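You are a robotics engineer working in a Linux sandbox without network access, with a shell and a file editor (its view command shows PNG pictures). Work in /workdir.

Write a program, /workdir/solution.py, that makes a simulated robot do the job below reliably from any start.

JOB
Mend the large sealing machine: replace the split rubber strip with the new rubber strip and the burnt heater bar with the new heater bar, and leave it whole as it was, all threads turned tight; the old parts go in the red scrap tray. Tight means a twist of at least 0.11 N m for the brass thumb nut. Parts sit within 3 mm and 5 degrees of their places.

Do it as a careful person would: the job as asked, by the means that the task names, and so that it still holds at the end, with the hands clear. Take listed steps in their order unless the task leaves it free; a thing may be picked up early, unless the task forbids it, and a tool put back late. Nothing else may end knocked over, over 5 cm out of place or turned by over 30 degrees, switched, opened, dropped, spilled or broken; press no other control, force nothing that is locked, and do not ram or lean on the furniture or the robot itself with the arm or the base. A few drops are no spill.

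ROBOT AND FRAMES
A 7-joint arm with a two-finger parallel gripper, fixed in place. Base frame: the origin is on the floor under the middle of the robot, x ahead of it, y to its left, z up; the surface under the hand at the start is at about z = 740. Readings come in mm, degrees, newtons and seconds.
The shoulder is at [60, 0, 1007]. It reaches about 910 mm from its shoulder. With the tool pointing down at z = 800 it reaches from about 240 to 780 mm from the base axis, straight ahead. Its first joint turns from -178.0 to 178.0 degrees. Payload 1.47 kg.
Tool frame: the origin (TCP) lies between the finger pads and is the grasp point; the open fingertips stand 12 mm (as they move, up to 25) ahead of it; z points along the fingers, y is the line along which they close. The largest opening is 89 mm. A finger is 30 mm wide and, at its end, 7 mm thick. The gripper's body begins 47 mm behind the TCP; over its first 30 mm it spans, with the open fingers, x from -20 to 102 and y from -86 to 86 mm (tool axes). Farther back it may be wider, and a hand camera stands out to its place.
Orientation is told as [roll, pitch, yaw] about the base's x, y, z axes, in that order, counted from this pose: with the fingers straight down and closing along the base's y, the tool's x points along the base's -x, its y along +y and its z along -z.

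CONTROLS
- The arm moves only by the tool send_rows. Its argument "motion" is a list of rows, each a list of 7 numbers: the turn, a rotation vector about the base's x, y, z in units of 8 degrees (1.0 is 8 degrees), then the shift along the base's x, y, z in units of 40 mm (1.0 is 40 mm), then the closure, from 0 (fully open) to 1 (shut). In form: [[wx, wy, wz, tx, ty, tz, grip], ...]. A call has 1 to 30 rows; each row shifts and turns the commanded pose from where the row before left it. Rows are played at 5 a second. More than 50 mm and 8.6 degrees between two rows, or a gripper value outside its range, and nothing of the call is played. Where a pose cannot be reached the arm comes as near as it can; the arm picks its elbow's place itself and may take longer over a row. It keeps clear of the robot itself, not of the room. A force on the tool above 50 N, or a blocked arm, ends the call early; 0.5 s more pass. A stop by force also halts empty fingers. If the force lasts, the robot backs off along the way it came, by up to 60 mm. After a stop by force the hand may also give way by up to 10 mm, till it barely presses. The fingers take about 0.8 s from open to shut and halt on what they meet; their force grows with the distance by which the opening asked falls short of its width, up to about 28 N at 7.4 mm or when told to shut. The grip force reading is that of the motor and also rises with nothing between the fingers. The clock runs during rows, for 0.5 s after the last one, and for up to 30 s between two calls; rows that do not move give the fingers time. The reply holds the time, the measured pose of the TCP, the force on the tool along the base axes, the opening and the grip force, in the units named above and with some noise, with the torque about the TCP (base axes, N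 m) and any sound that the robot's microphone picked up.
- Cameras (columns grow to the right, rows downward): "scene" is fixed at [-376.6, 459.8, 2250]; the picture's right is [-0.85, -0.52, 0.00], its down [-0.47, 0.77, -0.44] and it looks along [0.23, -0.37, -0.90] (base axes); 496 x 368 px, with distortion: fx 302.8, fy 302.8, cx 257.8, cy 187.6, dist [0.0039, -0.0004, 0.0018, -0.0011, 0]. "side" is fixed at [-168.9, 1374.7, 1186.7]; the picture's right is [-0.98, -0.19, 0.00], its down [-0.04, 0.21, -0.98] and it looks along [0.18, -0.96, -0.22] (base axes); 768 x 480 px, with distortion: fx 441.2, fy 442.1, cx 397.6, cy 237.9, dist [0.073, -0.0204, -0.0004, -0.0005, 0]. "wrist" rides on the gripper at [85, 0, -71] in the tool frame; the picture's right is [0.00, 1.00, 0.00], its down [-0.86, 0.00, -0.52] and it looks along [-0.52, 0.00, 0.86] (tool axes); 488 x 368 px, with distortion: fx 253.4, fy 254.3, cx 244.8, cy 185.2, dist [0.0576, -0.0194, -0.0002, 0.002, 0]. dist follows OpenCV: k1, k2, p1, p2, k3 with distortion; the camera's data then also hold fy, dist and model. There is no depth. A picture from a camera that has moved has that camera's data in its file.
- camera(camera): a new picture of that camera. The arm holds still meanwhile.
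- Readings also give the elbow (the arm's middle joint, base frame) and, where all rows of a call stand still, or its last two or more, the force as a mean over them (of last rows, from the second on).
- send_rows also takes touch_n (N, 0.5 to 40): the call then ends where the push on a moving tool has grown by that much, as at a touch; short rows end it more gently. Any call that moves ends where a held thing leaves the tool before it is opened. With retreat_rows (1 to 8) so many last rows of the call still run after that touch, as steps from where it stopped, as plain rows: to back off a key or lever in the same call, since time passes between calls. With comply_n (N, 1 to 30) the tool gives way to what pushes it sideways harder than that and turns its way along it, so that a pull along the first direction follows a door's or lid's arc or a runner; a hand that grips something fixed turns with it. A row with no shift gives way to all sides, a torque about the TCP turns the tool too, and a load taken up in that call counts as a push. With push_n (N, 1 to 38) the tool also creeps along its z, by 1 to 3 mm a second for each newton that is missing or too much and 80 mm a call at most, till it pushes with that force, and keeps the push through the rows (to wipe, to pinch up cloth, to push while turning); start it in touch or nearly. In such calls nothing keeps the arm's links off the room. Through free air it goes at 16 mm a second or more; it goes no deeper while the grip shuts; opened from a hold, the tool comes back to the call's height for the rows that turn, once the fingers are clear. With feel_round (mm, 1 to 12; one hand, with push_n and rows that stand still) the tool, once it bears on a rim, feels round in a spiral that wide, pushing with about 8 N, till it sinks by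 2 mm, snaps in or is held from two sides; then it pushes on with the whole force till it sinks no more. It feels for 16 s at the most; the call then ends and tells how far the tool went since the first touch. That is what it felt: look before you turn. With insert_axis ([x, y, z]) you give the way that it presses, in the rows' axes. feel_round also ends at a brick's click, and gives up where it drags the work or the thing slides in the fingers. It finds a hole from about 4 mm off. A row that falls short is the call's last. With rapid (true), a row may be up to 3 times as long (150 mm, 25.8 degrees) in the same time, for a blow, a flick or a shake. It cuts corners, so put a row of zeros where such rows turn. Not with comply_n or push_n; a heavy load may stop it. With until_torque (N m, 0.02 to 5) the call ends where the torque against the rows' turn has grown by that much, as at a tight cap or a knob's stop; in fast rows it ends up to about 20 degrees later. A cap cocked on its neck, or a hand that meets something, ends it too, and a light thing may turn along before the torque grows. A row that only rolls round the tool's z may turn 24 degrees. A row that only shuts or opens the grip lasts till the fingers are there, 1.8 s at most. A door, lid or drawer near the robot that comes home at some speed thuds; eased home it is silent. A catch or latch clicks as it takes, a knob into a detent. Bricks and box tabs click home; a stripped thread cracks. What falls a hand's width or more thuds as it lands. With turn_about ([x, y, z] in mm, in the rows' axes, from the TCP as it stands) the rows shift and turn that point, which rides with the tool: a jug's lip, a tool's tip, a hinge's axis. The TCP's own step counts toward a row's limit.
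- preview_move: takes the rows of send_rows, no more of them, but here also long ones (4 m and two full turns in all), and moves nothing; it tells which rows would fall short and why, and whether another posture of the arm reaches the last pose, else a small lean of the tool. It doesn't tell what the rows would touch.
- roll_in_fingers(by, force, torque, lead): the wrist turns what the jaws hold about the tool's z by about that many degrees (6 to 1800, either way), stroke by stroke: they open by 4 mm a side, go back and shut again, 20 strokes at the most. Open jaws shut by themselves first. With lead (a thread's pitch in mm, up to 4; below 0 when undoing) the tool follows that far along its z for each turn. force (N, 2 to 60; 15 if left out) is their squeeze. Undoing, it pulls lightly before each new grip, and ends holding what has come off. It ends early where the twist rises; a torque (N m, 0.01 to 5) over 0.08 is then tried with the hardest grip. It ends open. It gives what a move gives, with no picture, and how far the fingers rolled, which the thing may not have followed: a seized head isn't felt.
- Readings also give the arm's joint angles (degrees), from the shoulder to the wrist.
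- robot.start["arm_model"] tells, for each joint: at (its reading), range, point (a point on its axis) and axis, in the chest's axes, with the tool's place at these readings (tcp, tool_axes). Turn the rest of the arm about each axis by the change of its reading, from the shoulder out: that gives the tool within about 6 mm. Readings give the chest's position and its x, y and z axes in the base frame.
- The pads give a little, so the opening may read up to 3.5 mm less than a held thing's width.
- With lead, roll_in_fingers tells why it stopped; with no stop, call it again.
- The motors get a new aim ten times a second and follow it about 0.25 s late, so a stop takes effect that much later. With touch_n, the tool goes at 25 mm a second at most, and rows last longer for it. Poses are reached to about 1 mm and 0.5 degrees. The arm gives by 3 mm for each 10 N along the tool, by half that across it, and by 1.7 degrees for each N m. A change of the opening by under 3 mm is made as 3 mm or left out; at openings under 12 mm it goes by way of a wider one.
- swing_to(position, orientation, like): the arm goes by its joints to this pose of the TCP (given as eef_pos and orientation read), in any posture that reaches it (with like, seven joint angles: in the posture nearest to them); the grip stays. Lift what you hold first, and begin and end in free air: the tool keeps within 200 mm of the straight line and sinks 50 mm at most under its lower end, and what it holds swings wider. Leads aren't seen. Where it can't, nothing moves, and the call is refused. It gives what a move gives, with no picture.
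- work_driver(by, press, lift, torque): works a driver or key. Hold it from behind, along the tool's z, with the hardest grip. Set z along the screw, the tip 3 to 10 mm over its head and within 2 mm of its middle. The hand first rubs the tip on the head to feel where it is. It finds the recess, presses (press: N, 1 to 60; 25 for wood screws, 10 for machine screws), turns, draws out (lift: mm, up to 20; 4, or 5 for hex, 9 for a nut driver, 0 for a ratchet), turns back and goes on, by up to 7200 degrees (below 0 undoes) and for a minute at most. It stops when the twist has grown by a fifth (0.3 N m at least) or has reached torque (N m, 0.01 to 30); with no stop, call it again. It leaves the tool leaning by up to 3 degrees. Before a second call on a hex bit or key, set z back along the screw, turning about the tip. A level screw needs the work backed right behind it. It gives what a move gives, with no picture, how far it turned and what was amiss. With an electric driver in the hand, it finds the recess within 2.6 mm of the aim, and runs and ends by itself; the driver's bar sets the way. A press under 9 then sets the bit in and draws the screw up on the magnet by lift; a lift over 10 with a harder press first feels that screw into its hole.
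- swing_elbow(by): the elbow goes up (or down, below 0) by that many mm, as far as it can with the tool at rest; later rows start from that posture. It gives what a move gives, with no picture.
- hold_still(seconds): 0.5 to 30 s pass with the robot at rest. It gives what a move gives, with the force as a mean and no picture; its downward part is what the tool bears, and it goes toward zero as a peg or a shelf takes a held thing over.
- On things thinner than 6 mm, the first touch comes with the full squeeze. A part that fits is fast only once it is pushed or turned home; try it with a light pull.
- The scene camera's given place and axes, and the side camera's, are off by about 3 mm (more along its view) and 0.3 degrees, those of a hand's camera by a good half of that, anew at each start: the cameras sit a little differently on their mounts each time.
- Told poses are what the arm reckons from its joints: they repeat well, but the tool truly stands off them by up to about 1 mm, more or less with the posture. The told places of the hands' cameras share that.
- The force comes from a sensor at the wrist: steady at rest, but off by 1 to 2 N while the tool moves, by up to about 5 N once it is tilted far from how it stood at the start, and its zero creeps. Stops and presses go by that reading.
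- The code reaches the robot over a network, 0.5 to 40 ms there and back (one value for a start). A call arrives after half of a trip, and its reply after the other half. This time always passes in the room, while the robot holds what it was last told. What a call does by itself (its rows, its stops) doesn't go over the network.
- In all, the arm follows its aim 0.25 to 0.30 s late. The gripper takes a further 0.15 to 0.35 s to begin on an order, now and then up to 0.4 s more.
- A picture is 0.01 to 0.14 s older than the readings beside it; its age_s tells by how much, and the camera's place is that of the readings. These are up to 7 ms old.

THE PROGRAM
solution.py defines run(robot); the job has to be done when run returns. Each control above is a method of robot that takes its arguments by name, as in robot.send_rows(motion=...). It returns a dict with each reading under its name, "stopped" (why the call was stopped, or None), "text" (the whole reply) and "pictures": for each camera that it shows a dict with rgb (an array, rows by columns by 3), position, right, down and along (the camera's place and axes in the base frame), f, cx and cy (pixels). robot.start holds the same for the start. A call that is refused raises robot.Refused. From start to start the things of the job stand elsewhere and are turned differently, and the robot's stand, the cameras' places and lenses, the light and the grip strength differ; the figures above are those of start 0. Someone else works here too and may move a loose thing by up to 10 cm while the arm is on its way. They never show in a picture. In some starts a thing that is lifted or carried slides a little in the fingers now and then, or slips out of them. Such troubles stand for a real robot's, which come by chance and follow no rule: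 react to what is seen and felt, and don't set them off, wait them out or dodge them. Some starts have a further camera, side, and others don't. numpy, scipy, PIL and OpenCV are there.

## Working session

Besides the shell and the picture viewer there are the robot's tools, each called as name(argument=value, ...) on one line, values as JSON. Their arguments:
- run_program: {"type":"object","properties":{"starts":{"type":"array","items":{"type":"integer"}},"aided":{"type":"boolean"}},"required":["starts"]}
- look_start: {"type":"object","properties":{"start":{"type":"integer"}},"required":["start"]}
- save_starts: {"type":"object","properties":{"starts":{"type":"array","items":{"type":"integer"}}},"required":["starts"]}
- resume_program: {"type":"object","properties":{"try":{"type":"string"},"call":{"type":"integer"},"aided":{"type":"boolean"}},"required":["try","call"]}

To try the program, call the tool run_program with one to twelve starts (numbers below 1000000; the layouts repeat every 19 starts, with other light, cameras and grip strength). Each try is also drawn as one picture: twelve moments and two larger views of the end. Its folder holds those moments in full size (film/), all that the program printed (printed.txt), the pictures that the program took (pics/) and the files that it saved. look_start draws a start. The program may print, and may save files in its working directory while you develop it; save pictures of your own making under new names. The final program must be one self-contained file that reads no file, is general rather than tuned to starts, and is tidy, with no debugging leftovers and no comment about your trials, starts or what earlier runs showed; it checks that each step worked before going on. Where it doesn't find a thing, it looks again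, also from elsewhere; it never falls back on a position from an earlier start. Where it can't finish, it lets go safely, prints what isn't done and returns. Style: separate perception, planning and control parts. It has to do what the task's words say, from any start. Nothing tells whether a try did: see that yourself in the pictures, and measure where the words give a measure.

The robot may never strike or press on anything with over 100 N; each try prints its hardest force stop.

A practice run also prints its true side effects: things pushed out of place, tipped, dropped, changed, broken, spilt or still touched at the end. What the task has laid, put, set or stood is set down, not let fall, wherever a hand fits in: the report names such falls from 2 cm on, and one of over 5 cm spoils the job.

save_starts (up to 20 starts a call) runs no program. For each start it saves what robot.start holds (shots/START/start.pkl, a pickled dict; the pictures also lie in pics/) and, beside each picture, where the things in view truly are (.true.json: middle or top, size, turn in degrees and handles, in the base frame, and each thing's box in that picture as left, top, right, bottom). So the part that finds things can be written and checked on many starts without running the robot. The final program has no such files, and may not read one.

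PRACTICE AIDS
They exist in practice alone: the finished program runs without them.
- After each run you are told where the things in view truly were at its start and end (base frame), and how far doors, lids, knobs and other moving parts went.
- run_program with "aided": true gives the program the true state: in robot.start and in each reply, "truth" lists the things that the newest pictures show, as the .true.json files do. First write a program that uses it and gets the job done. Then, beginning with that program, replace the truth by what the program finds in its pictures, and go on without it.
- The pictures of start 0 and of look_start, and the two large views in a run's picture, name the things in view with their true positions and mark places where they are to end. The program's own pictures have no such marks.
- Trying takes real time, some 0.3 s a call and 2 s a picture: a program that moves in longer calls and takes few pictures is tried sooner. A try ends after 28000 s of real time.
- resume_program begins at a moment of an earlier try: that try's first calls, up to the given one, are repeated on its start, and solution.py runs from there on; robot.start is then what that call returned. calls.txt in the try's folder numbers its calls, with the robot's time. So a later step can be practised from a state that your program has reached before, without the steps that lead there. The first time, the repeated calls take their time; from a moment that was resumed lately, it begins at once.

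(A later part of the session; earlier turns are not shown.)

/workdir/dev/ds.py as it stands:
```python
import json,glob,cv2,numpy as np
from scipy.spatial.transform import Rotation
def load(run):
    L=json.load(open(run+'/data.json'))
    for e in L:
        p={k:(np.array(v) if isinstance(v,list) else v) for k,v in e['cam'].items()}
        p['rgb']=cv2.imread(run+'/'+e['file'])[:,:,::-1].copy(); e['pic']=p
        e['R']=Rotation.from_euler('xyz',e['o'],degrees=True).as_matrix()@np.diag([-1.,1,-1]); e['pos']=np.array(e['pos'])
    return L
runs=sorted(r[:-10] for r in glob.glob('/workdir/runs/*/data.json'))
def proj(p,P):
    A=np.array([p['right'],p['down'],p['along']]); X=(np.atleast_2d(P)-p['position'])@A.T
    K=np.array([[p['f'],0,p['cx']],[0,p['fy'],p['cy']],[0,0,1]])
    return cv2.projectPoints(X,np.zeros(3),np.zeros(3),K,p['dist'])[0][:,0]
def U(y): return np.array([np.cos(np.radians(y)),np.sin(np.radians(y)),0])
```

```bash
cd /workdir && cat src/d_planning.py src/e_control.py
```

```text
# ---------------------------------------------------------------- planning

WRIST_BACK, WRIST_ASIDE, LONGEST_STRETCH = 247.0, 76.0, 641.0
WRIST_RANGE = 160.0
CARRY_LEVEL = TABLE + 52.0
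TIP_ROLL = 61.5
STROKE = 280.0


def hand(position, yaw, lean=STILL):
    return Pose(np.array(position, float), turn(lean) @ turn(UP * yaw) @ DOWNWARD)


def lean_of(tool):
    axis = np.cross(-UP, tool.axes[:, 2])
    sine = np.linalg.norm(axis)
    return axis * np.degrees(np.arctan2(sine, -tool.axes[2, 2])) / max(sine, 1e-9)


def yaw_of(tool):
    """The tool's yaw, counted so that the wrist never passes its stop between two such values."""
    facing = azimuth(tool.origin)
    return facing - (facing - heading(-turn(-lean_of(tool)) @ tool.axes[:, 0])) % 360


def mid_yaw(point):
    """The yaw at which the wrist is in the middle of its range."""
    return azimuth(point) - 180


def wrist_turn(tool):
    return abs(yaw_of(tool) - mid_yaw(tool.origin))


def stretch(tool):
    """The distance from the shoulder to the wrist."""
    flange = tool.point(0, 0, -WRIST_BACK) - SHOULDER
    aside = flange - tool.axes[:, 2] * (flange @ tool.axes[:, 2])
    return np.linalg.norm(flange - WRIST_ASIDE * aside / np.linalg.norm(aside))


def feasible(tool):
    return stretch(tool) <= LONGEST_STRETCH and wrist_turn(tool) <= WRIST_RANGE


def viewpoint(position, yaw):
    """An upright hand as near to that position and yaw as the arm allows."""
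    middle = mid_yaw(position)
    tool = hand(position, middle + np.clip(wrap(yaw - middle), -WRIST_RANGE, WRIST_RANGE))
    while stretch(tool) > LONGEST_STRETCH:
        tool = Pose(tool.origin - 2 * unit(middle + 180), tool.axes)
    return tool


def square_yaws(pose, point):
    """The four yaws square to a thing, the easiest for the wrist first."""
    middle = mid_yaw(point)
    return sorted((middle + wrap(pose.yaw + k - middle) for k in range(0, 360, 90)), key=lambda yaw: abs(yaw - middle))


def screwing_yaws(machine, point, way):
    """The wrist's first and last yaw for turning a nut, anticlockwise for way 1; the one at which the nut is
    free of its thread is square to the machine."""
    middle = mid_yaw(point)
    square = max(yaw for yaw in square_yaws(machine, point) if yaw < middle + WRIST_RANGE - 8)
    return (middle - STROKE / 2, square)[::way]


def survey_poses(radius, azimuths):
    return [hand(at(SHOULDER + radius * unit(a), TABLE + 340), a - 90) for a in azimuths]


def overview(centre, height):
    """A hand that shows the surroundings of a point, from the robot's side of it."""
    return viewpoint(centre - 40 * unit(azimuth(centre)) + 50 * unit(azimuth(centre) - 90) + UP * height,
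                     azimuth(centre) - 90)


def end_views(thing, tool):
    """Hands that show the profile of a long thing's ends, the nearer turn first."""
    reach = thing.shape.size[0] / 2 - 15
    hands = [viewpoint(thing.pose.point(end * reach, 0, 66), thing.pose.yaw + 90 - 90 * end) for end in (1, -1)]
    return sorted(hands, key=lambda other: abs(yaw_of(other) - yaw_of(tool)))


def hand_on(pose, side, offset, rise):
    """The hand across a long thing, its camera towards the given end and its TCP that far over the underside."""
    return Pose(pose.point(side * offset, 0, rise), pose.axes @ np.diag([side, -side, -1.0]))


def grip_on(thing, offset, depth, sides=(1, -1)):
    """The easiest grip with the fingertips that far below the thing's top, leaning only where reach demands it."""
    middle = thing.pose.moved(w=thing.shape.size[2] - depth)
    for lean in sorted(range(-20, 21), key=abs):
        grips = [hand_on(middle.moved(roll=lean), side, offset, FINGERTIP) for side in sides]
        grips = [grip for grip in grips if feasible(grip) and feasible(grip.raised(55))]
        if grips:
            return min(grips, key=wrist_turn)
    return None


def squared(thing, tool):
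    """A thing's pose in the tool frame once the pads have closed on it."""
    half = thing.shape.size[2] / 2
    middle = thing.pose.moved(w=half).within(tool)
    side = np.sign(middle.axes[0, 0])
    return Pose(middle.origin * (1, 0, 1) + UP * half, np.diag([side, -side, -1.0]))


def levelled(held):
    """A held thing's measured pose, taken to be square to the fingers unless it is clearly pitched."""
    square = np.round(held.axes)
    pitch = Rotation.from_matrix(square.T @ held.axes).as_rotvec(degrees=True)[1]
    return Pose(held.origin, square @ turn([0, pitch if abs(pitch) > 1.0 else 0, 0]))


def hand_for(target, held):
    """The hand that brings a thing, held in that pose, to its target."""
    return ORIGIN.within(held).carried(target)


def easier_way(target, held, tool):
    """The target or its half turn, whichever the wrist reaches with less turning."""
    def effort(way):
        goal = hand_for(way, held)
        return not feasible(goal), abs(yaw_of(goal) - yaw_of(tool))
    return min((target, target.moved(yaw=180)), key=effort)


def route(start, goal, height, turning_spot):
    """Waypoints up to a safe height, across and down; a large turn is made over the given spot."""
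    if span(start.origin, goal.origin) < 6 and abs(yaw_of(goal) - yaw_of(start)) < 4:
        return [goal]
    up, over = (pose.at_height(max(pose.origin[2], height)) for pose in (start, goal))
    if abs(yaw_of(goal) - yaw_of(start)) < 30:
        return [up, over, goal]
    spot, middle = at(turning_spot, max(height, min(up.origin[2], over.origin[2]))), mid_yaw(turning_spot)
    turns = [hand(spot, np.clip(yaw_of(pose), middle - WRIST_RANGE, middle + WRIST_RANGE)) for pose in (start, goal)]
    return [up, *turns, over, goal]


def over_tray(tray, point, margin=0.0):
    u, v, _ = tray.local(point)
    return abs(u) < TRAY_SIZE[0] / 2 + margin and abs(v) < TRAY_SIZE[1] / 2 + margin


def over_machine(machine, point, margin=0.0, far_edge=MACHINE_V[1]):
    u, v, _ = machine.local(point)
    return abs(u) < MACHINE_LENGTH / 2 + margin and MACHINE_V[0] - margin < v < far_edge + margin


def tray_frame(tray, machine):
    """The tray's frame with u away from the robot, and the sign of v on the side away from the machine."""
    frame = tray if tray.axes[:, 0] @ (tray.origin - SHOULDER) > 0 else tray.moved(yaw=180)
    return frame, -np.sign(frame.local(machine.point(0, HINGE_V))[1])


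def scrap_place(tray, machine, aside):
    frame, away = tray_frame(tray, machine)
    return frame.moved(v=away * aside, w=TRAY_FLOOR)


def tipping_place(tray, machine):
    """A place across the tray's rims, with u away from the machine, and the way back from it to the robot."""
    frame, away = tray_frame(tray, machine)
    return frame.moved(70, 10 * away, TRAY_SIZE[2], yaw=90 * away), -frame.axes[:, 0]


def tipping_hand(place, back, held, height):
    """The hand rolled down towards the robot, with the middle of the held thing just over the place."""
    upright = hand_on(place, 1, 0, 0)
    axes = turn(np.cross(UP, back) * TIP_ROLL) @ upright.axes
    return Pose(place.point(0, 0, 20) - axes @ (held.origin - UP * height / 2), axes)


def dither(step, count):
    """Offsets to try in turn: none, then round a widening spiral."""
    return [step * np.sqrt(max(k - 1, 0) / 1.5) * unit(137.5 * k) for k in range(count)]


# ---------------------------------------------------------------- control

ROW_SHIFT, ROW_TURN, ROW_ROLL, MOST_ROWS = 40.0, 8.0, 23.9, 30
REST = (STILL, STILL)


class Trouble(Exception):
    """Something went wrong that another attempt may mend."""


class Arm:
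    """Moves, grips and looks, and keeps track of what the fingers hold."""

    def __init__(self, robot):
        self.robot, self.state = robot, robot.start
        self.opening = FULL_OPENING
        self.mount = np.zeros(6)
        self.sounds = ""
        self.load, self.held = None, None

    @property
    def tool(self):
        axes = Rotation.from_euler("xyz", self.state["orientation"], degrees=True).as_matrix() @ DOWNWARD
        return Pose(np.array(self.state["eef_pos"], float), axes)

    @property
    def z(self):
        return self.state["eef_pos"][2]

    def play(self, steps, **stops):
        """Plays (turn, shift) steps and tells whether one of the given stops ended them."""
        closure = float(np.clip(1 - self.opening / FULL_OPENING, 0, 1))
        rows = [[*map(float, spin / ROW_TURN), *map(float, shift / ROW_SHIFT), closure] for spin, shift in steps]
        for first in range(0, len(rows), MOST_ROWS):
            self.state = self.robot.send_rows(motion=rows[first:first + MOST_ROWS], **stops)
            self.sounds += str(self.state.get("heard", ""))
            if self.load and self.state["width"] < 5:
                lost = self.forget_load()
                raise Trouble(f"the {lost.name} slipped from the fingers")
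            if self.state["stopped"]:
                if not {"touch_n", "until_torque"} & set(stops):
                    raise Trouble(f"the arm was stopped: {self.state['stopped']}")
                return True
        return False

    def follow(self, waypoints, step=ROW_SHIFT, **stops):
        steps, start = [], self.tool
        for goal in waypoints:
            shift, yaw, lean = goal.origin - start.origin, yaw_of(start), lean_of(start)
            more_yaw, more_lean = yaw_of(goal) - yaw, lean_of(goal) - lean
            count = max(np.linalg.norm(shift) / step, (abs(more_yaw) + np.linalg.norm(more_lean)) / ROW_TURN)
            count = max(int(np.ceil(count)), 1)
            axes = [hand(STILL, yaw + more_yaw * t, lean + more_lean * t).axes for t in np.linspace(0, 1, count + 1)]
            steps += [(Rotation.from_matrix(b @ a.T).as_rotvec(degrees=True), shift / count)
                      for a, b in zip(axes, axes[1:])] + [REST]
            start = goal
        return self.play(steps, **stops)

    def move(self, goal, step=ROW_SHIFT):
        """Goes straight to a pose, once more if what the arm had given way leaves it short."""
        for _ in range(2):
            self.follow([goal], step)
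            if np.linalg.norm(self.tool.origin - goal.origin) < 1.5:
                break

    def settle(self, goal, marks, tolerance):
        """Comes down to a pose until the marks (in the tool frame) are within the tolerance of it, level-wise."""
        for attempt in range(8):
            self.follow([goal.raised(3), goal] if attempt else [goal], step=20)
            misses = (self.tool.place(marks) - goal.place(marks))[:, :2]
            if np.linalg.norm(misses, axis=1).max() < tolerance * (1 + attempt / 8):
                break

    def feel(self, rise, force, step=1.0):
        """Moves slowly up or down and tells whether it met a force on the way."""
        count = max(int(np.ceil(abs(rise) / step)), 1)
        return self.play([(STILL, UP * rise / count)] * count + [REST], touch_n=force)

    def lower(self, z, force=2.0, step=1.5):
        return self.feel(z - self.z, force, step)

    def press(self, force, until=None):
        """Presses on from a touch up to a force or a sound, eases off and tells whether the sound came."""
        self.sounds, start, depth = "", self.z, 0.0
        while depth < 30 and self.state["wrist_force"][2] < force and not (until and until in self.sounds):
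            self.play([(STILL, -2 * UP), REST])
            depth += 2
        self.play([(STILL, UP * max(depth - (start - self.z) - 1, 0)), REST])
        return bool(until) and until in self.sounds

    def rub(self, radius, depth):
        """Presses that much deeper and circles on the spot."""
        path = [radius * min(2 * t, 1, 8 * (1 - t)) * unit(1080 * t) for t in np.linspace(0, 1, 28)]
        self.play([(STILL, -depth * UP)] + [(STILL, step) for step in np.diff(path, axis=0)] + [REST])

    def spin(self, angle, rise=0.0, rest=1, **stops):
        """Turns about the vertical, anticlockwise from above."""
        count = max(int(np.ceil(abs(angle) / ROW_ROLL)), 1)
        return self.play([(UP * angle / count, UP * rise / count)] * count + [REST] * rest, **stops)

    def twist(self):
        """The torque with which a held thing resists being turned clockwise, as a mean of a few readings."""
        readings = [self.state["ft_torque"][2]]
        for _ in range(2):
            self.play([REST])
            readings.append(self.state["ft_torque"][2])
        return np.mean(readings)

    def forget_load(self):
        """Takes the load to be where the fingers last had it."""
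        load, self.load = self.load, None
        if load:
            load.expect(self.held.carried(self.tool), load.shape)
        return load

    def open(self, opening):
        self.forget_load()
        self.opening = opening
        self.play([REST] * 2)

    def close(self, thing):
        """Grips a thing, which must be as wide as expected."""
        self.opening = 0.0
        self.play([REST] * 2)
        if abs(self.state["width"] - thing.shape.size[1]) > 1.7:
            self.open(thing.shape.size[1] + 12)
            raise Trouble(f"the fingers did not close on the {thing.name} as they should")

    def take(self, thing, held):
        self.load, self.held, thing.loose = thing, held, True

    def swing(self, goal):
        """Goes to a pose with the elbow up and the wrist wound as the planning expects."""
        yaw, facing = yaw_of(goal), azimuth(goal.origin)
        self.state = self.robot.swing_to(position=goal.origin.tolist(), orientation=[0.0, 0.0, float(wrap(yaw))],
                                         like=[float(facing), 0, 0, 100, 0, 80, float(facing - yaw - 180)])

    def look(self):
        self.play([REST] * 2)
        picture = self.robot.camera(camera="wrist")["pictures"]["wrist"]
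        return View(picture, self.tool, self.state["width"], self.mount)
```

```bash
cd /workdir && cat src/a_head.py src/b_things.py
```

```text
"""Mends the large sealing machine: a new rubber strip, a new heater bar, the old ones scrapped.

All lengths are in mm and all angles in degrees, in the base frame unless told otherwise.
"""
from dataclasses import dataclass, field, replace

import cv2
import numpy as np
from scipy.spatial.transform import Rotation

# ---------------------------------------------------------------- geometry

UP = np.array([0.0, 0.0, 1.0])
STILL = np.zeros(3)
DOWNWARD = np.diag([-1.0, 1.0, -1.0])
SHOULDER = np.array([60.0, 0.0, 1007.0])
TABLE = 740.0
FULL_OPENING = 88.8
FINGERTIP = 25.0


def unit(yaw):
    return np.array([np.cos(np.radians(yaw)), np.sin(np.radians(yaw)), 0.0])


def at(point, z):
    return np.array([point[0], point[1], z], float)


def heading(vector):
    return np.degrees(np.arctan2(vector[1], vector[0]))


def azimuth(point):
    return heading(point - SHOULDER)


def span(a, b):
    """Horizontal distance."""
    return np.hypot(a[0] - b[0], a[1] - b[1])


def wrap(angle, period=360.0):
    return (angle + period / 2) % period - period / 2


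def turn(vector):
    return Rotation.from_rotvec(vector, degrees=True).as_matrix()


def tip_length(opening):
    """How far the fingertips stand ahead of the TCP."""
    return np.interp(opening, [0, 12, 20, 30, 40, 60, 88.8], [24.2, 24.9, 25.2, 24.8, 24.1, 21.0, 12.2])


@dataclass(frozen=True)
class Pose:
    """A frame. A thing's frame lies on its underside: u runs along it, v across it and w up."""

    origin: np.ndarray
    axes: np.ndarray

    @staticmethod
    def flat(origin, yaw):
        return Pose(np.array(origin, float), turn(UP * yaw))

    @property
    def yaw(self):
        return heading(self.axes[:, 0])

    def point(self, u, v=0.0, w=0.0):
        return self.origin + self.axes @ np.array([u, v, w])

    def place(self, points):
        return points @ self.axes.T + self.origin

    def local(self, points):
        return (points - self.origin) @ self.axes

    def moved(self, u=0.0, v=0.0, w=0.0, roll=0.0, pitch=0.0, yaw=0.0):
        """Shifted and turned in its own axes."""
        return Pose(self.point(u, v, w), self.axes @ turn([roll, pitch, yaw]))

    def raised(self, by):
        return Pose(self.origin + UP * by, self.axes)

    def at_height(self, z):
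        return Pose(at(self.origin, z), self.axes)

    def within(self, frame):
        return Pose(frame.local(self.origin), frame.axes.T @ self.axes)

    def carried(self, frame):
        return Pose(frame.place(self.origin), frame.axes @ self.axes)

    def gap(self, other, length):
        """The larger horizontal distance between the ends of a thing that long in the two poses."""
        return max(span(self.point(u), other.point(u)) for u in (-length / 2, length / 2))


ORIGIN = Pose(STILL, np.eye(3))


# ---------------------------------------------------------------- the things

# The machine's frame lies midway between the studs; its v points to the open lid.
MACHINE_LENGTH, MACHINE_V, HINGE_V = 306.0, (-23.0, 183.0), 80.0
DECK = 24.0
RING_V = (42.0, 118.0)
RING_SIZE, RING_POCKET = (219.7, 30.0, 10.0), (220.6, 30.5)
GROOVE_V, GROOVE_FLOOR = 160.0, 20.0
RECESS_FLOOR = 21.0
STUD_U, STUD_TOP = 122.0, 36.0

STRIP_SIZE = (210.0, 10.8, 14.0)
CROWN_RADIUS, FOOT_RADIUS = 3.3, 1.2
BAR_SIZE = (266.0, 13.8, 13.0)
BAR_BODY, TAB_HEIGHT = 210.0, 3.0
NUT_SIZE, NUT_HEAD, NUT_PITCH = (20.6, 20.6, 18.0), 10.0, 0.7
TRAY_SIZE, TRAY_BASE, TRAY_FLOOR = (307.5, 107.5, 22.0), (304.0, 104.0), 4.0


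@dataclass(frozen=True)
class Outline:
    """A convex solid whose silhouette shows as a fall of one tone from inside to outside."""

    corners: np.ndarray
    tone: str
    sign: float = 1.0
    where: object = None


@dataclass(frozen=True)
class Shape:
    """How a thing is known: by its outlines, and from afar by patches of colour at one height.

    foot tells where its underside points: 0 down, 1 or -1 along v or against it, 2 up.
    """

    size: tuple
    outlines: tuple
    patches: tuple
    patch_height: float
    symmetry: float = 180.0
    foot: int = 0

    def box(self, margin=0.0):
        length, width, height = self.size
        return block((-length / 2 - margin, length / 2 + margin), (-width / 2 - margin, width / 2 + margin),
                     (-margin, height + margin))

    def rolled(self, foot):
        """The same thing lying with its underside that way."""
        length, width, height = self.size
        size = (length, height, width) if foot % 2 else self.size
        outlines = [replace(o, corners=(o.corners - UP * height / 2) @ turn([-90 * foot, 0, 0]) + UP * size[2] / 2)
                    for o in self.outlines]
        return replace(self, size=size, outlines=tuple(outlines), foot=foot)


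def block(u, v, w):
    return np.array([[a, b, c] for a in u for b in v for c in w], float)


def rectangle(size, v, w):
    return block((-size[0] / 2, size[0] / 2), (v - size[1] / 2, v + size[1] / 2), (w,))


def both_ends(colour, u0, u1, v0, v1):
    return (colour, u0, u1, v0, v1), (colour, -u1, -u0, v0, v1)


def both_sides(colour, u0, u1, v0, v1):
    return (colour, u0, u1, v0, v1), (colour, u0, u1, -v1, -v0)


def nut_outline(u, top, where=None):
    """The knurled head, without the collar under it."""
    rim = [[u, 0, w] + NUT_SIZE[0] / 2 * unit(a) for a in range(0, 360, 10) for w in (top - NUT_HEAD, top)]
    return Outline(np.array(rim), "yellow", 1, where)


def machine_shape(with_nuts):
    outlines = [Outline(np.vstack([rectangle(RING_SIZE, v, DECK + RING_SIZE[2]), rectangle(RING_POCKET, v, DECK)]),
                        "light", -1, lambda p, v=v: (abs(p[:, 0]) < 95) | (abs(p[:, 1] - v) < 7))
                for v in RING_V]
    if with_nuts:
        top = DECK + NUT_SIZE[2]
        outlines += [nut_outline(u, top, lambda p: p[:, 2] > top - 8) for u in (STUD_U, -STUD_U)]
    patches = (("dark", -100, 100, 27, 57), ("dark", -100, 100, 103, 133), ("white", -60, 60, 62, 74),
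               ("white", -100, 100, 139, 150), *both_ends("white", 118, 143, 25, 65),
               *both_ends("white", 118, 143, 100, 175), *both_ends("not white", 112, 132, -6, 6))
    return Shape((MACHINE_LENGTH, MACHINE_V[1] - MACHINE_V[0], DECK), tuple(outlines), patches, DECK + 4, 360.0)


def strip_shape(colour, tone):
    length, width, height = STRIP_SIZE
    profile = [(side * (width / 2 - r + r * np.cos(a)), height / 2 + top * (height / 2 - r + r * np.sin(a)))
               for top, r in ((1, CROWN_RADIUS), (-1, FOOT_RADIUS)) for side in (1, -1)
               for a in np.linspace(0, np.pi / 2, 5)]
    corners = np.array([[u, v, w] for u in (-length / 2, length / 2) for v, w in profile])
    patches = (*both_ends(colour, 0, 60, -3, 3), *both_ends(colour, 60, 102, -3, 3),
               *both_sides("not " + colour, -95, 95, 13, 19), *both_ends("not " + colour, 112, 126, -4, 4),
               *both_ends("not brass", 110, 130, -4, 4))
    return Shape(STRIP_SIZE, (Outline(corners, tone, -1),), patches, height / 2)


def bar_shape(colour, tone, sign):
    length, width, height = BAR_SIZE
    half = BAR_BODY / 2
    outlines = [Outline(rectangle((BAR_BODY, width), 0, height), tone, sign)]
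    outlines += [Outline(block((end * half, end * length / 2), (-width / 2, width / 2), (0, TAB_HEIGHT)),
                         "yellow", 1, lambda p: abs(p[:, 0]) > half + 6) for end in (1, -1)]
    patches = (*both_ends("brass", 112, 131, -4, 4), *both_ends(colour, 0, 98, -4, 4),
               *both_ends("not brass", 0, 95, -4, 4), *both_ends("not brass", 140, 150, -4, 4),
               ("not brass", 110, 134, 13, 19), ("not brass", -134, -110, -19, -13))
    return Shape(BAR_SIZE, tuple(outlines), patches, height / 2)


def tray_shape():
    length, width, height = TRAY_SIZE
    outline = Outline(np.vstack([rectangle(TRAY_SIZE, 0, height - 1), rectangle(TRAY_BASE, 0, 1)]), "red", 1,
                      lambda p: (abs(p[:, 0]) < length / 2 - 18) | (abs(p[:, 1]) < width / 2 - 18))
    patches = (*both_ends("red", 0, 110, -50, 50), *both_ends("red", 110, 150, -45, 45),
               *both_sides("not red", -140, 140, 62, 72), *both_ends("not red", 162, 172, -45, 45))
    return Shape(TRAY_SIZE, (outline,), patches, height / 2)


def nut_shape():
    patches = (("brass", -6, 6, -6, 6), *both_ends("not brass", 19, 25, -10, 10),
               *both_sides("not brass", -10, 10, 19, 25))
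    return Shape(NUT_SIZE, (nut_outline(0, NUT_SIZE[2]),), patches, 13.0, 3.0)


MACHINE, WHOLE_MACHINE = machine_shape(False), machine_shape(True)
NEW_STRIP, OLD_STRIP = strip_shape("dark", "light"), strip_shape("grey", "warm")
NEW_BAR, OLD_BAR = bar_shape("not dark", "blue", 1), bar_shape("dark", "light", -1)
TRAY, NUT = tray_shape(), nut_shape()
```

```bash
cd /workdir && sed -n 1,300p src/f_job.py
```

```text
# ---------------------------------------------------------------- the job

SURVEYS = (survey_poses(470, (75, 50, 25, 0, -20)), survey_poses(560, (-70, -45, -15, 12, 38, 62, 90, 115)))
BENCH_CENTRE, BENCH_RADIUS = np.array([430.0, 180.0, TABLE]), 600.0
HOVER = 44.0
ENDS = (1, -1)
GROOVE = Pose.flat((0, GROOVE_V, GROOVE_FLOOR), 0)
RECESS = Pose.flat((0, 0, RECESS_FLOOR), 0)
PARKING_U, PARKING_V = 124.0, 42.0
NUT_RISE, NUT_OPENING = 38.3, 29.0
TIGHT, SURELY_TIGHT = 0.13, 0.16


class Bench:
    """Keeps track of the things on the bench and takes the hand safely among them."""

    def __init__(self, arm):
        self.arm = arm
        self.machine, self.tray = Thing("machine", (MACHINE,)), Thing("scrap tray", (TRAY,))
        self.new_strip = Thing("new strip", tuple(NEW_STRIP.rolled(foot) for foot in (0, 1, -1, 2)))
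        self.old_strip = Thing("split strip", (OLD_STRIP, OLD_STRIP.rolled(1)))
        self.new_bar, self.old_bar = Thing("new heater bar", (NEW_BAR,)), Thing("burnt heater bar", (OLD_BAR,))
        self.nuts = {end: Thing("thumb nut", (NUT,)) for end in ENDS}

    def travel(self, goal):
        arm = self.arm
        if arm.load:
            height, step = CARRY_LEVEL + arm.held.origin[2], 25.0
        else:
            height, step = CARRY_LEVEL + FINGERTIP, ROW_SHIFT
        arm.follow(route(arm.tool, goal, height, self.turning_spot(goal.origin, arm.tool.origin)), step)

    def turning_spot(self, *points):
        """The first of the points that has room round it for the hand and its load."""
        machine, tray = self.machine.pose, self.tray.pose
        if machine is None:
            return points[0]
        roomy = [p for p in points if over_machine(machine, p, far_edge=HINGE_V) or (tray and over_tray(tray, p))]
        return roomy[0] if roomy else machine.point(0, HINGE_V / 2)

    def look_from(self, tool):
        self.travel(tool)
        return self.arm.look()

    def look_past_load(self):
        view, arm = self.arm.look(), self.arm
        if arm.load:
            view.hide(arm.held.carried(view.tool).place(arm.load.shape.box(margin=3)))
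        return view

    def discover(self):
        """Finds the machine, calibrates the camera on it, and finds the tray and the spares."""
        arm, views = self.arm, []
        arm.move(arm.tool.at_height(max(arm.z, SURVEYS[0][0].origin[2])))
        arm.swing(SURVEYS[0][0])
        for poses in SURVEYS:
            views += [self.look_from(pose) for pose in poses]
            if self.machine.pose is None:
                self.find_machine(views)
            if self.machine.pose is not None:
                missing = [thing for thing in (self.tray, self.new_strip, self.new_bar)
                           if thing.pose is None and not self.spot(thing, views, BENCH_CENTRE, BENCH_RADIUS, (TABLE,))]
                if not missing:
                    return
        raise Trouble(f"the {(missing[0] if self.machine.pose else self.machine).name} was not found")

    def find_machine(self, views):
        for score, guess in search(MACHINE, views, TABLE, BENCH_CENTRE, BENCH_RADIUS)[:2]:
            if score < 0.04:
                break
            close = [self.look_from(viewpoint(guess.point(0, 60, 240), guess.yaw))]
            guess = fit(WHOLE_MACHINE, close, guess, RESTING).pose
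            for end in ENDS:
                spot = guess.point(end * STUD_U, 0, 110)
                yaws = sorted(square_yaws(guess, spot)[:3])
                close += [self.look_from(hand(spot, yaw)) for yaw in yaws[::-end]]
            result = calibrate(close, guess)
            if result.good:
                self.machine.expect(result.pose)
                return
            self.arm.mount[:] = 0

    def spot(self, thing, views, centre, radius, levels):
        others = [other for other in (self.new_strip, self.old_strip, self.new_bar, self.old_bar, *self.nuts.values())
                  if other is not thing and other is not self.arm.load and other.pose]

        def allowed(pose):
            on_machine = over_machine(self.machine.pose, pose.origin)
            on_tray = thing is not self.tray and self.tray.pose and over_tray(self.tray.pose, pose.origin)
            fits_level = not on_machine if pose.origin[2] == TABLE else on_machine or on_tray
            return fits_level and all(span(pose.origin, other.pose.origin) > 10 for other in others)

        return thing.spot(views, levels, centre, radius, allowed)

    def find(self, thing):
        """Looks for a thing round where it last was, then all over the bench."""
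        centre = at(thing.pose.origin, TABLE)
        levels = (TABLE,) if thing is self.tray else (TABLE, TABLE + DECK)
        self.travel(overview(centre, 220))
        for _ in range(3):
            if self.spot(thing, [self.arm.look()], centre, 200, levels):
                return
            self.arm.play([REST] * 8)
        for poses in SURVEYS:
            if self.spot(thing, [self.look_from(pose) for pose in poses], BENCH_CENTRE, BENCH_RADIUS, levels):
                return
        raise Trouble(f"the {thing.name} was not found")

    def stays(self, thing):
        """Looks whether a thing is where it was thought to be, and finds it if it is not."""
        shift = thing.follow(self.look_past_load())
        if shift == np.inf:
            self.find(thing)
        return shift < STIRRED

    def confirm(self, thing, viewpoints):
        """Looks at a thing from the poses that viewpoints gives for it until it is seen at rest from all."""
        for _ in range(6):
            for tool in viewpoints():
                self.travel(tool)
                if not self.stays(thing):
                    break
            else:
                return
        raise Trouble(f"the {thing.name} was not seen at rest")

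    def machine_here(self, view):
        """The machine's pose as this view shows it, which takes in the arm's own errors here."""
        result = fit(MACHINE, [view], self.machine.pose, UNMOVED, reach=5.0)
        if result.good and result.pose.gap(self.machine.pose, MACHINE_LENGTH) < STIRRED:
            return result.pose
        self.refind_machine()
        raise Trouble("the machine was not where it had been")

    def refind_machine(self):
        old = self.machine.pose
        self.travel(overview(old.point(0, HINGE_V), 260))
        view = self.look_past_load()
        for _, guess in search(MACHINE, [view], old.origin[2], old.origin, 150)[:1]:
            views = [view]
            for end in ENDS:
                spot = guess.point(end * STUD_U, 0, 110)
                self.travel(hand(spot, square_yaws(guess, spot)[0]))
                views.append(self.look_past_load())
            result = fit(MACHINE, views, guess, SHIMMED)
            if result.good:
                self.machine.expect(result.pose)


class Job:
    """The steps of the repair. Each can be begun again after a trouble, from wherever that left things."""

    def __init__(self, robot):
        self.arm = Arm(robot)
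        self.bench = Bench(self.arm)
        self.deck_error = 0.0
        self.free_twists = []

    def steps(self):
        bench = self.bench
        return [("find the machine, the spares and the tray", bench.discover),
                ("scrap the split strip", lambda: self.scrap(bench.old_strip, self.pry_out_strip, (-26, -18))),
                ("put in the new strip", self.fit_strip),
                ("press the new strip home", self.press_strip),
                ("undo the first nut", lambda: self.undo_nut(1)),
                ("undo the second nut", lambda: self.undo_nut(-1)),
                ("scrap the burnt bar", lambda: self.scrap(bench.old_bar, self.lift_out_bar, (20, 8))),
                ("put in the new bar", self.fit_bar),
                ("bed the new bar in its recess", self.bed_bar),
                ("put back the first nut", lambda: self.start_nut(1)),
                ("tighten the first nut", lambda: self.tighten_nut(1)),
                ("put back the second nut", lambda: self.start_nut(-1)),
                ("tighten the second nut", lambda: self.tighten_nut(-1))]

    def persist(self, step, tries=5):
        for left in reversed(range(tries)):
            try:
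                return step()
            except Trouble as trouble:
                print(f"{trouble}")
                if not left:
                    raise

    def withdraw(self):
        """Sets down whatever is held and takes the hand clear."""
        arm = self.arm
        if arm.load:
            arm.lower(TABLE + FINGERTIP, step=3.0)
            arm.open(arm.state["width"] + 10)
        self.bench.travel(viewpoint(at(SHOULDER + 420 * unit(azimuth(arm.tool.origin)), TABLE + 260), yaw_of(arm.tool)))

    # handling

    def reach_down(self, grip):
        arm = self.arm
        slack = 3.5 + arm.opening / 2 * abs(grip.axes[2, 1])
        arm.move(grip.raised(12))
        if arm.lower(grip.origin[2]):
            blocked = arm.z > grip.origin[2] + slack
            arm.move(arm.tool.raised(12 if blocked else 0.8))
            if blocked:
                raise Trouble("something is in the fingers' way")

    def pick(self, thing, offset, depth, sides=(1, -1)):
        """Takes up a long thing that lies loose."""
        arm = self.arm

        def grip():
            pose = grip_on(thing, offset, depth, sides)
            if pose is None:
                raise Trouble(f"the {thing.name} is out of reach")
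            return pose

        arm.open(26)
        self.bench.confirm(thing, lambda: [grip().raised(HOVER)] * 2)
        self.reach_down(grip())
        arm.close(thing)
        arm.take(thing, squared(thing, arm.tool))
        arm.move(arm.tool.raised(12), step=6)

    def set_down(self, goal, opening):
        """Lowers the load from over the hand's goal until it rests, and lets go unless it rests too high."""
        arm = self.arm
        over = arm.tool
        arm.lower(goal.origin[2] - 4)
        if arm.z > goal.origin[2] + 7:
            arm.move(over)
            return False
        arm.open(opening)
        arm.move(arm.tool.raised(20))
        return True

    def reach_into_machine(self, seat, thing, opening):
        """Puts the open fingers round the middle of a part in its seat, their tips just over the deck."""
        arm, bench = self.arm, self.bench
        arm.open(opening)
        thing.expect(seat.carried(bench.machine.pose))
        side = min(ENDS, key=lambda side: wrist_turn(hand_on(thing.pose, side, 0, 0)))
        view = bench.look_from(hand_on(thing.pose, side, 60, 85))
        thing.expect(seat.carried(bench.machine_here(view)))
        grip = hand_on(thing.pose, side, 0, DECK - seat.origin[2] + FINGERTIP)
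        bench.travel(grip.raised(14))
        self.touch_deck(grip)
        self.deck_error = arm.z - grip.origin[2]
        return grip

    def touch_deck(self, grip):
        arm = self.arm
        arm.settle(grip.raised(5), np.zeros((1, 3)), 0.8)
        if not arm.lower(grip.origin[2] - 3) or arm.z > grip.origin[2] + 3:
            raise Trouble("the fingers did not come down on the deck")

    def sight(self, seat, clearance):
        """Tells the hand's pose that puts the load in its seat, from one view of both.

        The view is taken with the load's end beyond the seat's, so that their edges cannot be confused.
        """
        arm, bench = self.arm, self.bench
        target = easier_way(seat.carried(bench.machine.pose), arm.held, arm.tool)
        seat = target.within(bench.machine.pose)
        view = bench.look_from(hand_for(target, arm.held).moved(u=14).raised(clearance + 2))
        result = fit(arm.load.shape, [view], arm.held.carried(view.tool), IN_FINGERS)
        if result.good:
            arm.held = levelled(result.pose.within(view.tool))
        view.hide(arm.held.carried(view.tool).place(arm.load.shape.box(margin=3)))
        return hand_for(seat.carried(bench.machine_here(view)), arm.held)

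    def feel_into(self, seat, clearance, depth, force):
        """Tries the load on its seat and round about, until it sinks to that depth over it."""
        arm = self.arm
        for attempt, offset in enumerate(dither(0.6, 12)):
            if attempt % 4 == 0:
                home = self.sight(seat, clearance)
            marks = arm.held.place(np.array([[STUD_U, 0, 0], [-STUD_U, 0, 0]]))
            arm.settle(home.moved(*offset).raised(clearance), marks, 0.4)
            arm.lower(home.origin[2] + depth - 2, force, step=0.7)
            if arm.z < home.origin[2] + depth:
                return home
            arm.move(home.raised(clearance + 2), step=4)
        raise Trouble(f"the {arm.load.name} did not go into its place")

    def touch_top(self, seat, height, u):
        """Comes down on a part with the shut fingertips and tells how much too high it lies there."""
        arm, bench = self.arm, self.bench
        top = seat.carried(bench.machine.pose).moved(u, 0, height + self.deck_error)
        side = min(ENDS, key=lambda side: abs(yaw_of(hand_on(top, side, 0, 0)) - yaw_of(arm.tool)))
        touch = hand_on(top, side, 0, tip_length(0))
        arm.move(arm.tool.at_height(max(arm.z, touch.origin[2] + 12)))
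        arm.open(0)
        bench.travel(touch.raised(8))
        arm.lower(touch.origin[2] - 3)
        return arm.z - touch.origin[2]

    def scrap(self, thing, take_out, slots):
        arm, bench, tray = self.arm, self.bench, self.bench.tray
        if not thing.loose:
            take_out()
        elif arm.load is not thing:
```

```bash
cd /workdir && sed -n 301,600p src/f_job.py; cat dev/hook.py; cat dev/P.py
```

```text
            bench.find(thing)
            if over_tray(tray.pose, thing.pose.origin) and thing.pose.origin[2] < TABLE + 10:
                return
            self.pick(thing, 0, 8)

        def goal():
            place = scrap_place(tray.pose, bench.machine.pose, slot)
            return hand_for(easier_way(place, arm.held, arm.tool), arm.held)

        for slot in slots:
            bench.confirm(tray, lambda: [goal().at_height(CARRY_LEVEL + arm.held.origin[2])])
            bench.travel(goal().raised(22))
            if self.set_down(goal(), thing.shape.size[1] + 8):
                return
        raise Trouble(f"the {thing.name} came down on something")

    # the strip

    def pry_out_strip(self):
        """Levers the strip out of its groove over a corner of the fingertips."""
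        arm, strip = self.arm, self.bench.old_strip
        grip = self.reach_into_machine(GROOVE, strip, 24)
        arm.close(strip)
        arm.sounds = ""
        fulcrum = grip.axes @ (-15.0, 0.0, FINGERTIP)
        for _ in range(8):
            arm.play([(grip.axes[:, 1] * 2, STILL)], turn_about=fulcrum.tolist())
            if "pop" in arm.sounds:
                break
        arm.open(24)
        self.touch_deck(grip)
        arm.move(arm.tool.raised(1))
        arm.close(strip)
        held = squared(strip, arm.tool)
        if arm.feel(12, 3.0, step=2.0):
            raise Trouble("the split strip is still fast in its groove")
        arm.take(strip, held)

    def tip_over(self, strip):
        """Gives the strip a quarter turn towards upright, across the tray's rims where the lower finger has room."""
        arm, bench, tray = self.arm, self.bench, self.bench.tray
        arm.open(26)
        bench.confirm(tray, lambda: [overview(tray.pose.origin, 150)])
        place, back = tipping_place(tray.pose, bench.machine.pose)
        foot = strip.shape.foot
        sides = ENDS if foot == 2 else (foot * np.sign(back @ place.axes[:, 1]),)
        if grip_on(strip, 0, 8.3, sides) is None:
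            self.pick(strip, 0, 8.3)
            goal = hand_for(easier_way(place, arm.held, arm.tool), arm.held)
            bench.travel(goal.raised(20))
            if not self.set_down(goal, 26):
                raise Trouble(f"the {strip.name} came down on something")
            return
        self.pick(strip, 0, strip.shape.size[2] - 2.7, sides)
        bench.travel(hand_on(place, 1, 0, 55))
        arm.move(tipping_hand(place, back, arm.held, strip.shape.size[2]), step=15)
        arm.lower(arm.z - 18, force=1.5, step=1.0)
        arm.open(strip.shape.size[1] + 5)
        arm.move(Pose(arm.tool.origin + 18 * back, arm.tool.axes), step=2)
        arm.move(arm.tool.raised(50))
        arm.move(hand_on(place, 1, 0, 70))
        strip.expect(Pose(place.origin + 3 * back, place.axes))

    def fit_strip(self):
        arm, bench, strip = self.arm, self.bench, self.bench.new_strip
        if arm.load is not strip:
            for _ in range(5):
                arm.open(40)
                bench.confirm(strip, lambda: end_views(strip, arm.tool))
                if strip.shape.foot == 0:
                    break
                self.tip_over(strip)
            else:
                raise Trouble("the new strip does not stand upright")
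            self.pick(strip, 23, 7)
        home = self.feel_into(GROOVE, 7, 2.6, 2.0)
        arm.lower(home.origin[2] - 3, step=1.0)
        if not arm.press(32, until="snap"):
            arm.move(home.raised(9), step=4)
            raise Trouble("the new strip did not snap into its groove")
        arm.open(24)

    def press_strip(self):
        errors = []
        for u in (80, -80):
            error = self.touch_top(GROOVE, STRIP_SIZE[2], u)
            before = self.arm.z
            self.arm.press(10 if error < 1.2 else 25)
            errors.append(error + self.arm.z - before)
        if max(map(abs, errors)) > 1.8:
            raise Trouble("the new strip does not lie home")

    # the bar

    def lift_out_bar(self):
        arm, bar = self.arm, self.bench.old_bar
        self.reach_into_machine(RECESS, bar, 26)
        arm.move(arm.tool.raised(2))
        arm.close(bar)
        grip = arm.tool
        arm.take(bar, squared(bar, grip))
        if arm.feel(22, 10.0, step=2.0):
            arm.lower(grip.origin[2])
            arm.open(26)
            bar.loose = False
            raise Trouble("the burnt bar jammed on its studs")

    def fit_bar(self):
        arm, bar = self.arm, self.bench.new_bar
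        if arm.load is not bar:
            self.pick(bar, 52, 7)
        home = self.feel_into(RECESS, STUD_TOP - RECESS_FLOOR + 3, 10, 1.2)
        arm.lower(home.origin[2] - 2, force=4.0, step=1.0)
        arm.open(26)

    def bed_bar(self):
        """Rubs the bar's ends in turn until it has dropped off the rim of its recess."""
        errors = []
        for u in (85, -85) * 4:
            errors.append(self.touch_top(RECESS, BAR_SIZE[2], u))
            if len(errors) > 1 and max(map(abs, errors[-2:])) < 1.1:
                return
            if max(errors[-2:]) >= 1.1:
                self.arm.rub(2.2, 2.5)
        raise Trouble("the new bar does not lie home")

    # the nuts

    def look_at_stud(self, end):
        """The stud's foot on the deck's level, as seen from over it."""
        bench = self.bench
        spot = bench.machine.pose.point(end * STUD_U, 0, 90)
        bench.travel(hand(spot, square_yaws(bench.machine.pose, spot)[0]))
        return bench.machine_here(bench.look_past_load()).moved(end * STUD_U, 0, DECK)

    def grip_nut(self, nut, yaw):
        """Takes a fresh grip on a nut that is on its stud, and tells the torque reading from before it."""
        arm, grip = self.arm, hand(nut.pose.point(0, 0, NUT_RISE), yaw)
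        arm.open(NUT_OPENING)
        if span(arm.tool.origin, grip.origin) > 3 or arm.z > grip.origin[2] + 7:
            self.bench.travel(grip.raised(12))
            self.reach_down(grip)
        else:
            arm.spin(yaw - yaw_of(arm.tool))
        if np.linalg.norm(arm.tool.origin - grip.origin) > 0.6:
            arm.move(grip)
        self.free_twists.append(arm.state["ft_torque"][2])
        arm.close(nut)

    def undo_nut(self, end):
        arm, bench, nut = self.arm, self.bench, self.bench.nuts[end]
        if not nut.loose:
            arm.open(NUT_OPENING)
            stud = self.look_at_stud(end)
            first, last = screwing_yaws(stud, stud.origin, 1)
            for _ in range(20):
                nut.expect(stud)
                self.grip_nut(nut, first)
                arm.spin(last - first, rise=NUT_PITCH * (last - first) / 360)
                if not arm.feel(5, 3.0):
                    break
            else:
                raise Trouble("the nut does not come off")
            arm.take(nut, Pose(UP * (NUT_RISE - 4.4), DOWNWARD))
        elif arm.load is not nut:
            bench.find(nut)
            self.pick_nut(nut, yaw_of(arm.tool))
        spot = bench.machine.pose.point(end * PARKING_U, PARKING_V, DECK)
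        goal = hand(spot + UP * arm.held.origin[2], yaw_of(arm.tool))
        self.carry_nut(goal)
        if not self.set_down(goal, 27):
            raise Trouble("the nut came down on something")
        nut.expect(Pose.flat(at(nut.pose.origin, spot[2]), bench.machine.pose.yaw))

    def carry_nut(self, goal):
        """Takes the nut over a place, just clear of the studs."""
        arm = self.arm
        height = self.bench.machine.pose.origin[2] + STUD_TOP + arm.held.origin[2] + 4
        if arm.z < height - 1 and arm.feel(height - arm.z, 5.0, step=2.0):
            raise Trouble("the nut caught on something")
        arm.follow([goal.at_height(height)], step=20)

    def pick_nut(self, nut, yaw):
        """Takes up a loose nut; two grips at right angles tell just where it is in the fingers."""
        arm, bench, rise = self.arm, self.bench, NUT_RISE - 2
        yaw = min(square_yaws(bench.machine.pose, nut.pose.origin), key=lambda square: abs(square - yaw))
        before = yaw - 90 * np.sign(yaw - mid_yaw(nut.pose.origin))
        arm.open(27)
        bench.confirm(nut, lambda: [hand(nut.pose.point(0, 0, rise + 30), before)] * 2)
        self.reach_down(hand(nut.pose.point(0, 0, rise), before))
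        arm.close(nut)
        tool = arm.tool
        centre = nut.pose.origin - tool.axes[:, 1] * tool.local(nut.pose.origin)[1]
        arm.open(27)
        grip = hand(centre + UP * rise, yaw)
        arm.follow([tool.raised(4), grip.raised(4), grip])
        arm.close(nut)
        arm.take(nut, Pose(arm.tool.local(centre) * (1, 0, 1), DOWNWARD))

    def start_nut(self, end):
        """Feels the nut onto its stud and turns it until the thread holds it."""
        arm, nut = self.arm, self.bench.nuts[end]
        stud = self.look_at_stud(end)
        first, last = screwing_yaws(stud, stud.origin, -1)
        if arm.load is not nut:
            self.pick_nut(nut, first)
        top = stud.origin + UP * (STUD_TOP - DECK)
        for offset in dither(0.5, 10):
            goal = hand(top + offset - hand(STILL, first).place(arm.held.origin), first)
            self.carry_nut(goal)
            arm.settle(goal.raised(2), arm.held.origin[None], 0.3)
            arm.lower(goal.origin[2] - 10, force=1.5, step=0.6)
            if arm.z < goal.origin[2] - 4:
                break
        else:
            raise Trouble("the nut did not go over its stud")
        for _ in range(3):
            arm.play([(STILL, -1.2 * UP), REST])
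            arm.spin(last - first, rise=NUT_PITCH * (last - first) / 360)
            if arm.feel(4, 2.5, step=0.7):
                arm.open(NUT_OPENING)
                nut.expect(stud)
                return
            arm.spin(first - last)
            arm.lower(goal.origin[2] - 10, force=1.5, step=0.6)
        raise Trouble("the nut did not take on its thread")

    def tighten_nut(self, end):
        """Runs the nut down and turns it on in small steps while measuring the twist."""
        arm, nut = self.arm, self.bench.nuts[end]
        stud = nut.pose
        first = mid_yaw(stud.origin) + STROKE / 2
        for _ in range(16):
            nut.expect(stud)
            self.grip_nut(nut, first)
            if not arm.spin(-STROKE, rise=-NUT_PITCH * STROKE / 360, until_torque=0.05):
                continue
            twists = []
            while yaw_of(arm.tool) > first - STROKE - 10:
                arm.spin(-8)
                twists.append(arm.twist() - np.median(self.free_twists[-6:]))
                if twists[-1] > SURELY_TIGHT or (len(twists) > 7 and np.median(twists[-8:]) > TIGHT):
                    arm.open(NUT_OPENING)
                    if abs(self.touch_top(RECESS, DECK - RECESS_FLOOR + NUT_SIZE[2], end * STUD_U)) > 1.5:
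                        raise Trouble("the nut is not down on the bar")
                    return
        raise Trouble("the nut does not get tight")


def run(robot):
    job = Job(robot)
    steps = job.steps()
    try:
        while steps:
            job.persist(steps[0][1])
            steps.pop(0)
    except (Trouble, robot.Refused) as reason:
        print(f"Gave up, as {reason}. Not done: {'; '.join(name for name, _ in steps)}.")
    job.withdraw()


# ================= DEV HOOK (not part of the final program)
import pickle as _pk, os as _os, traceback as _tb, builtins as _b
_L=open('log.txt','w'); _T={}; _cnt=[0]; _nv=[0]; _dep=[0]
def _log(*a): _b.print(*a,file=_L); _L.flush()
def print(*a): _b.print(*a); _log('PRINT',*a)
def _f(v,n=1): return ' '.join(f'{x:.{n}f}' for x in np.ravel(v))
def _upd(r):
    n={}
    for t in r.get('truth',[]):
        if 'yaw' in t: n.setdefault(t['name'],[]).append(t)
    _T.update(n)
_NAMES={'new strip':'new rubber strip','split strip':'split rubber strip','new heater bar':'new heater bar','burnt heater bar':'burnt heater bar','thumb nut':'brass thumb nut','scrap tray':'red scrap tray','machine':'large vacuum sealer'}
def _true(thing,p):
    ts=_T.get(_NAMES[thing.name],[])
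    if not ts: return ''
    t=min(ts,key=lambda t:span(t['centre'],p)); return f"TRUE {_f(t['centre'],0)} y{t['yaw']:g} t{t['tilt']} {_f(t['foot_top_z'],0)}"
class _R:
    def __init__(s,r): s.r=r; s.start=r.start; s.Refused=r.Refused; _upd(r.start); s.arm=None
    def _show(s,l,tag):
        _cnt[0]+=1; _upd(l)
        ex={k:v for k,v in l.items() if k not in('clock','eef_pos','orientation','wrist_force','ft_torque','width','grip_force','joint angles','stopped','text','pictures','elbow','chest position','chest axes','truth','arm_model',"joints allow a turn about the tool's z of",'mean force') and not k.startswith('stopped')}
        a=s.arm; tr=_true(a.load,l['eef_pos']) if a and a.load else ''
        _log(' '*_dep[0]+f". #{_cnt[0]} {tag} t{l['clock']:.0f} p {_f(l['eef_pos'])} o {_f(l['orientation'])} F {_f(l['wrist_force'])} T {_f(l['ft_torque'],2)} w {l['width']} q7 {l['joint angles'][6]:.0f}",(l['stopped'] or '')[:45],ex or '',tr)
        return l
    def send_rows(s,motion,**k):
        m=np.array(motion); return s._show(s.r.send_rows(motion=motion,**k),f"{len(m)}r d[{_f(m[:,3:6].sum(0)*40)}]"+''.join(f' {a[:5]}' for a in k))
    def swing_to(s,**k): return s._show(s.r.swing_to(**k),'swing')
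    def camera(s,**k):
        r=s.r.camera(**k); _cnt[0]+=1; _upd(r); return r
def _wrap(cls,name,post=None):
    f=getattr(cls,name)
    def g(self,*a,**k):
        _log(' '*_dep[0]+'>',name,*[x.name if isinstance(x,Thing) else x for x in a if isinstance(x,(Thing,int,float))]); _dep[0]+=1
        try: r=f(self,*a,**k)
        finally: _dep[0]-=1
        if post: _log(' '*_dep[0]+'<',name,post(self,r,*a))
        return r
    setattr(cls,name,g)
for _n in [n for n in vars(Job) if not n.startswith('_') and n not in('steps','persist','grip_nut','reach_down','touch_deck','touch_top')]: _wrap(Job,_n)
_wrap(Job,'touch_top',lambda s,r,*a:f'{r:.2f}')
for _n in('discover','find','refind_machine'): _wrap(Bench,_n)
_wrap(Bench,'find_machine',lambda s,r,*a:f"mount {_f(s.arm.mount,2)} {_f(s.machine.pose.origin) if s.machine.pose else None}")
_wrap(Bench,'machine_here',lambda s,r,*a:f"local {_f(r.within(s.machine.pose).origin,2)} {r.within(s.machine.pose).yaw:.2f}")
_ps=lambda s:f"{s.name} {_f(s.pose.origin)} y{s.pose.yaw:.1f} foot {s.shape.foot} {_true(s,s.pose.origin)}" if s.pose else 'none'
_wrap(Thing,'spot',lambda s,r,*a:f"{r} "+_ps(s)); _wrap(Thing,'follow',lambda s,r,*a:f"{r:.1f} "+_ps(s))
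_fit=fit
def fit(shape,views,guess,doubt,*a,**k):
    r=_fit(shape,views,guess,doubt,*a,**k); x=''
    if doubt is IN_FINGERS:
        h=r.pose.within(views[0].tool); x=f"held {_f(h.origin,2)} pitch {np.degrees(h.axes[2,0]*h.axes[0,0]):.2f} yaw {np.degrees(h.axes[1,0]*h.axes[0,0]):.2f} was {_f(guess.within(views[0].tool).origin,2)}"
    _log(' '*_dep[0]+f"  fit v{views[-1].n} n{len(views)} foot{shape.foot} {r.along:.2f} {r.across:.2f} m{r.misfit:.2f} z{r.pose.origin[2]:.1f}",x); return r
_look=Arm.look
def _lk(self):
    v=_look(self); _nv[0]+=1; v.n=_nv[0]; _os.makedirs('v',exist_ok=True)
    cv2.imwrite(f'v/{v.n:03d}.png',v.picture['rgb'][:,:,::-1])
    _pk.dump(dict(cam={k:x for k,x in v.picture.items() if k!='rgb'},pos=v.tool.origin,R=v.tool.axes,width=self.state['width'],mount=self.mount.copy(),truth=dict(_T),call=_cnt[0]),open(f'v/{v.n:03d}.pkl','wb')); _log(' '*_dep[0]+f'  view {v.n}'); return v
Arm.look=_lk
_ai=Arm.__init__
def _init(self,robot): _ai(self,robot); robot.arm=self
Arm.__init__=_init
_run=run
def run(robot):
    try: _run(_R(robot))
    except Exception: _log(_tb.format_exc()); raise
# snapshots and resuming
import json as _js
def _things(b): return [b.machine,b.tray,b.new_strip,b.old_strip,b.new_bar,b.old_bar,b.nuts[1],b.nuts[-1]]
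def _pp(p): return None if p is None else (p.origin,p.axes)
def _up(p): return None if p is None else Pose(*p)
def _snap(job,k):
    a,b=job.arm,job.bench; T=_things(b)
    d=dict(job={n:x for n,x in vars(job).items() if n not in('arm','bench')},call=_cnt[0],opening=a.opening,mount=a.mount.copy(),load=T.index(a.load) if a.load else None,held=_pp(a.held),truth=dict(_T),
      things=[{**{n:x for n,x in vars(t).items() if n not in('shapes','shape','pose','views')},'pose':_pp(t.pose),'shape':[i for i,s in enumerate(t.shapes) if s is t.shape]} for t in T])
    _pk.dump(d,open(f'state{k}.pkl','wb')); _log(f'STEP {k} at call {_cnt[0]}')
def _restore(job,run,k):
    d=_pk.load(open(f'/workdir/runs/{run}/state{k}.pkl','rb')); a,b=job.arm,job.bench; T=_things(b)
    vars(job).update(d['job']); _cnt[0]=d['call']; a.opening=d['opening']; a.mount[:]=d['mount']; a.load=None if d['load'] is None else T[d['load']]; a.held=_up(d['held']); _T.update(d['truth'])
    for t,x in zip(T,d['things']):
        vars(t).update(x); t.pose=_up(x['pose']); t.shape=t.shapes[x['shape'][0]] if x['shape'] else None
_CFG=dict(resume=None,stop=99,exp=None)
_steps=Job.steps
def _st(self):
    S=_steps(self); k0=0
    if _CFG['resume']: _restore(self,*_CFG['resume']); k0=_CFG['resume'][1]
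    if _CFG['exp']: return [('experiment',lambda:_CFG['exp'](self))]
    seen=set()
    def mk(k,f):
        def g():
            if k not in seen: seen.add(k); _snap(self,k)
            return f()
        return g
    return [(n,mk(k,f)) for k,(n,f) in enumerate(S) if k0<=k<_CFG['stop']]
Job.steps=_st
import sys,glob,pickle; sys.path.insert(0,'/workdir/dev')
exec(''.join(open(f).read() for f in sorted(glob.glob('/workdir/src/[a-f]_*.py'))))
from ds import load,runs
def mk(e,mount): return View(e['pic'],Pose(e['pos'],e['R']),e['width'],mount)
def lv(run,n,mount=None):
    d=pickle.load(open(f'/workdir/runs/{run}/v/{n:03d}.pkl','rb')); p=dict(d['cam'],rgb=cv2.imread(f'/workdir/runs/{run}/v/{n:03d}.png')[:,:,::-1].copy())
    v=View(p,Pose(d['pos'],d['R']),d['width'],d['mount'] if mount is None else mount); v.truth=d['truth']; v.n=n; return v
def draw(v,F=(),sc=2):
    im=(255*(v.rgb[:,:,::-1]/255)**.7).astype(np.uint8).copy(); im[v.clear==0]=im[v.clear==0]//2+np.uint8([60,0,0])
    im=cv2.resize(im,None,fx=sc,fy=sc,interpolation=cv2.INTER_CUBIC)
    for f in (F if isinstance(F,(list,tuple)) else [F]):
        for o in f.shape.outlines:
            e=find_edges(v,o,f.pose,2.0)
            if not e: continue
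            q=v.project(f.pose.place(e.points)); m=e.misses(f.pose)
            for p,ok,d in zip(q,e.found,m): cv2.circle(im,tuple(int(x) for x in((p+.5)*sc-.5).round()),1 if sc>2 else 0,(0,255,0) if ok and abs(d)<.5 else (0,255,255) if ok and abs(d)<1 else (0,0,255),-1)
    return im
def sheet(ims,cols,out='/workdir/dev/a.png'):
    ims=list(ims)
    while len(ims)%cols: ims.append(np.zeros_like(ims[0]))
    cv2.imwrite(out,np.vstack([np.hstack(ims[i:i+cols]) for i in range(0,len(ims),cols)]))
np.set_printoptions(precision=2,suppress=True,linewidth=200)
```

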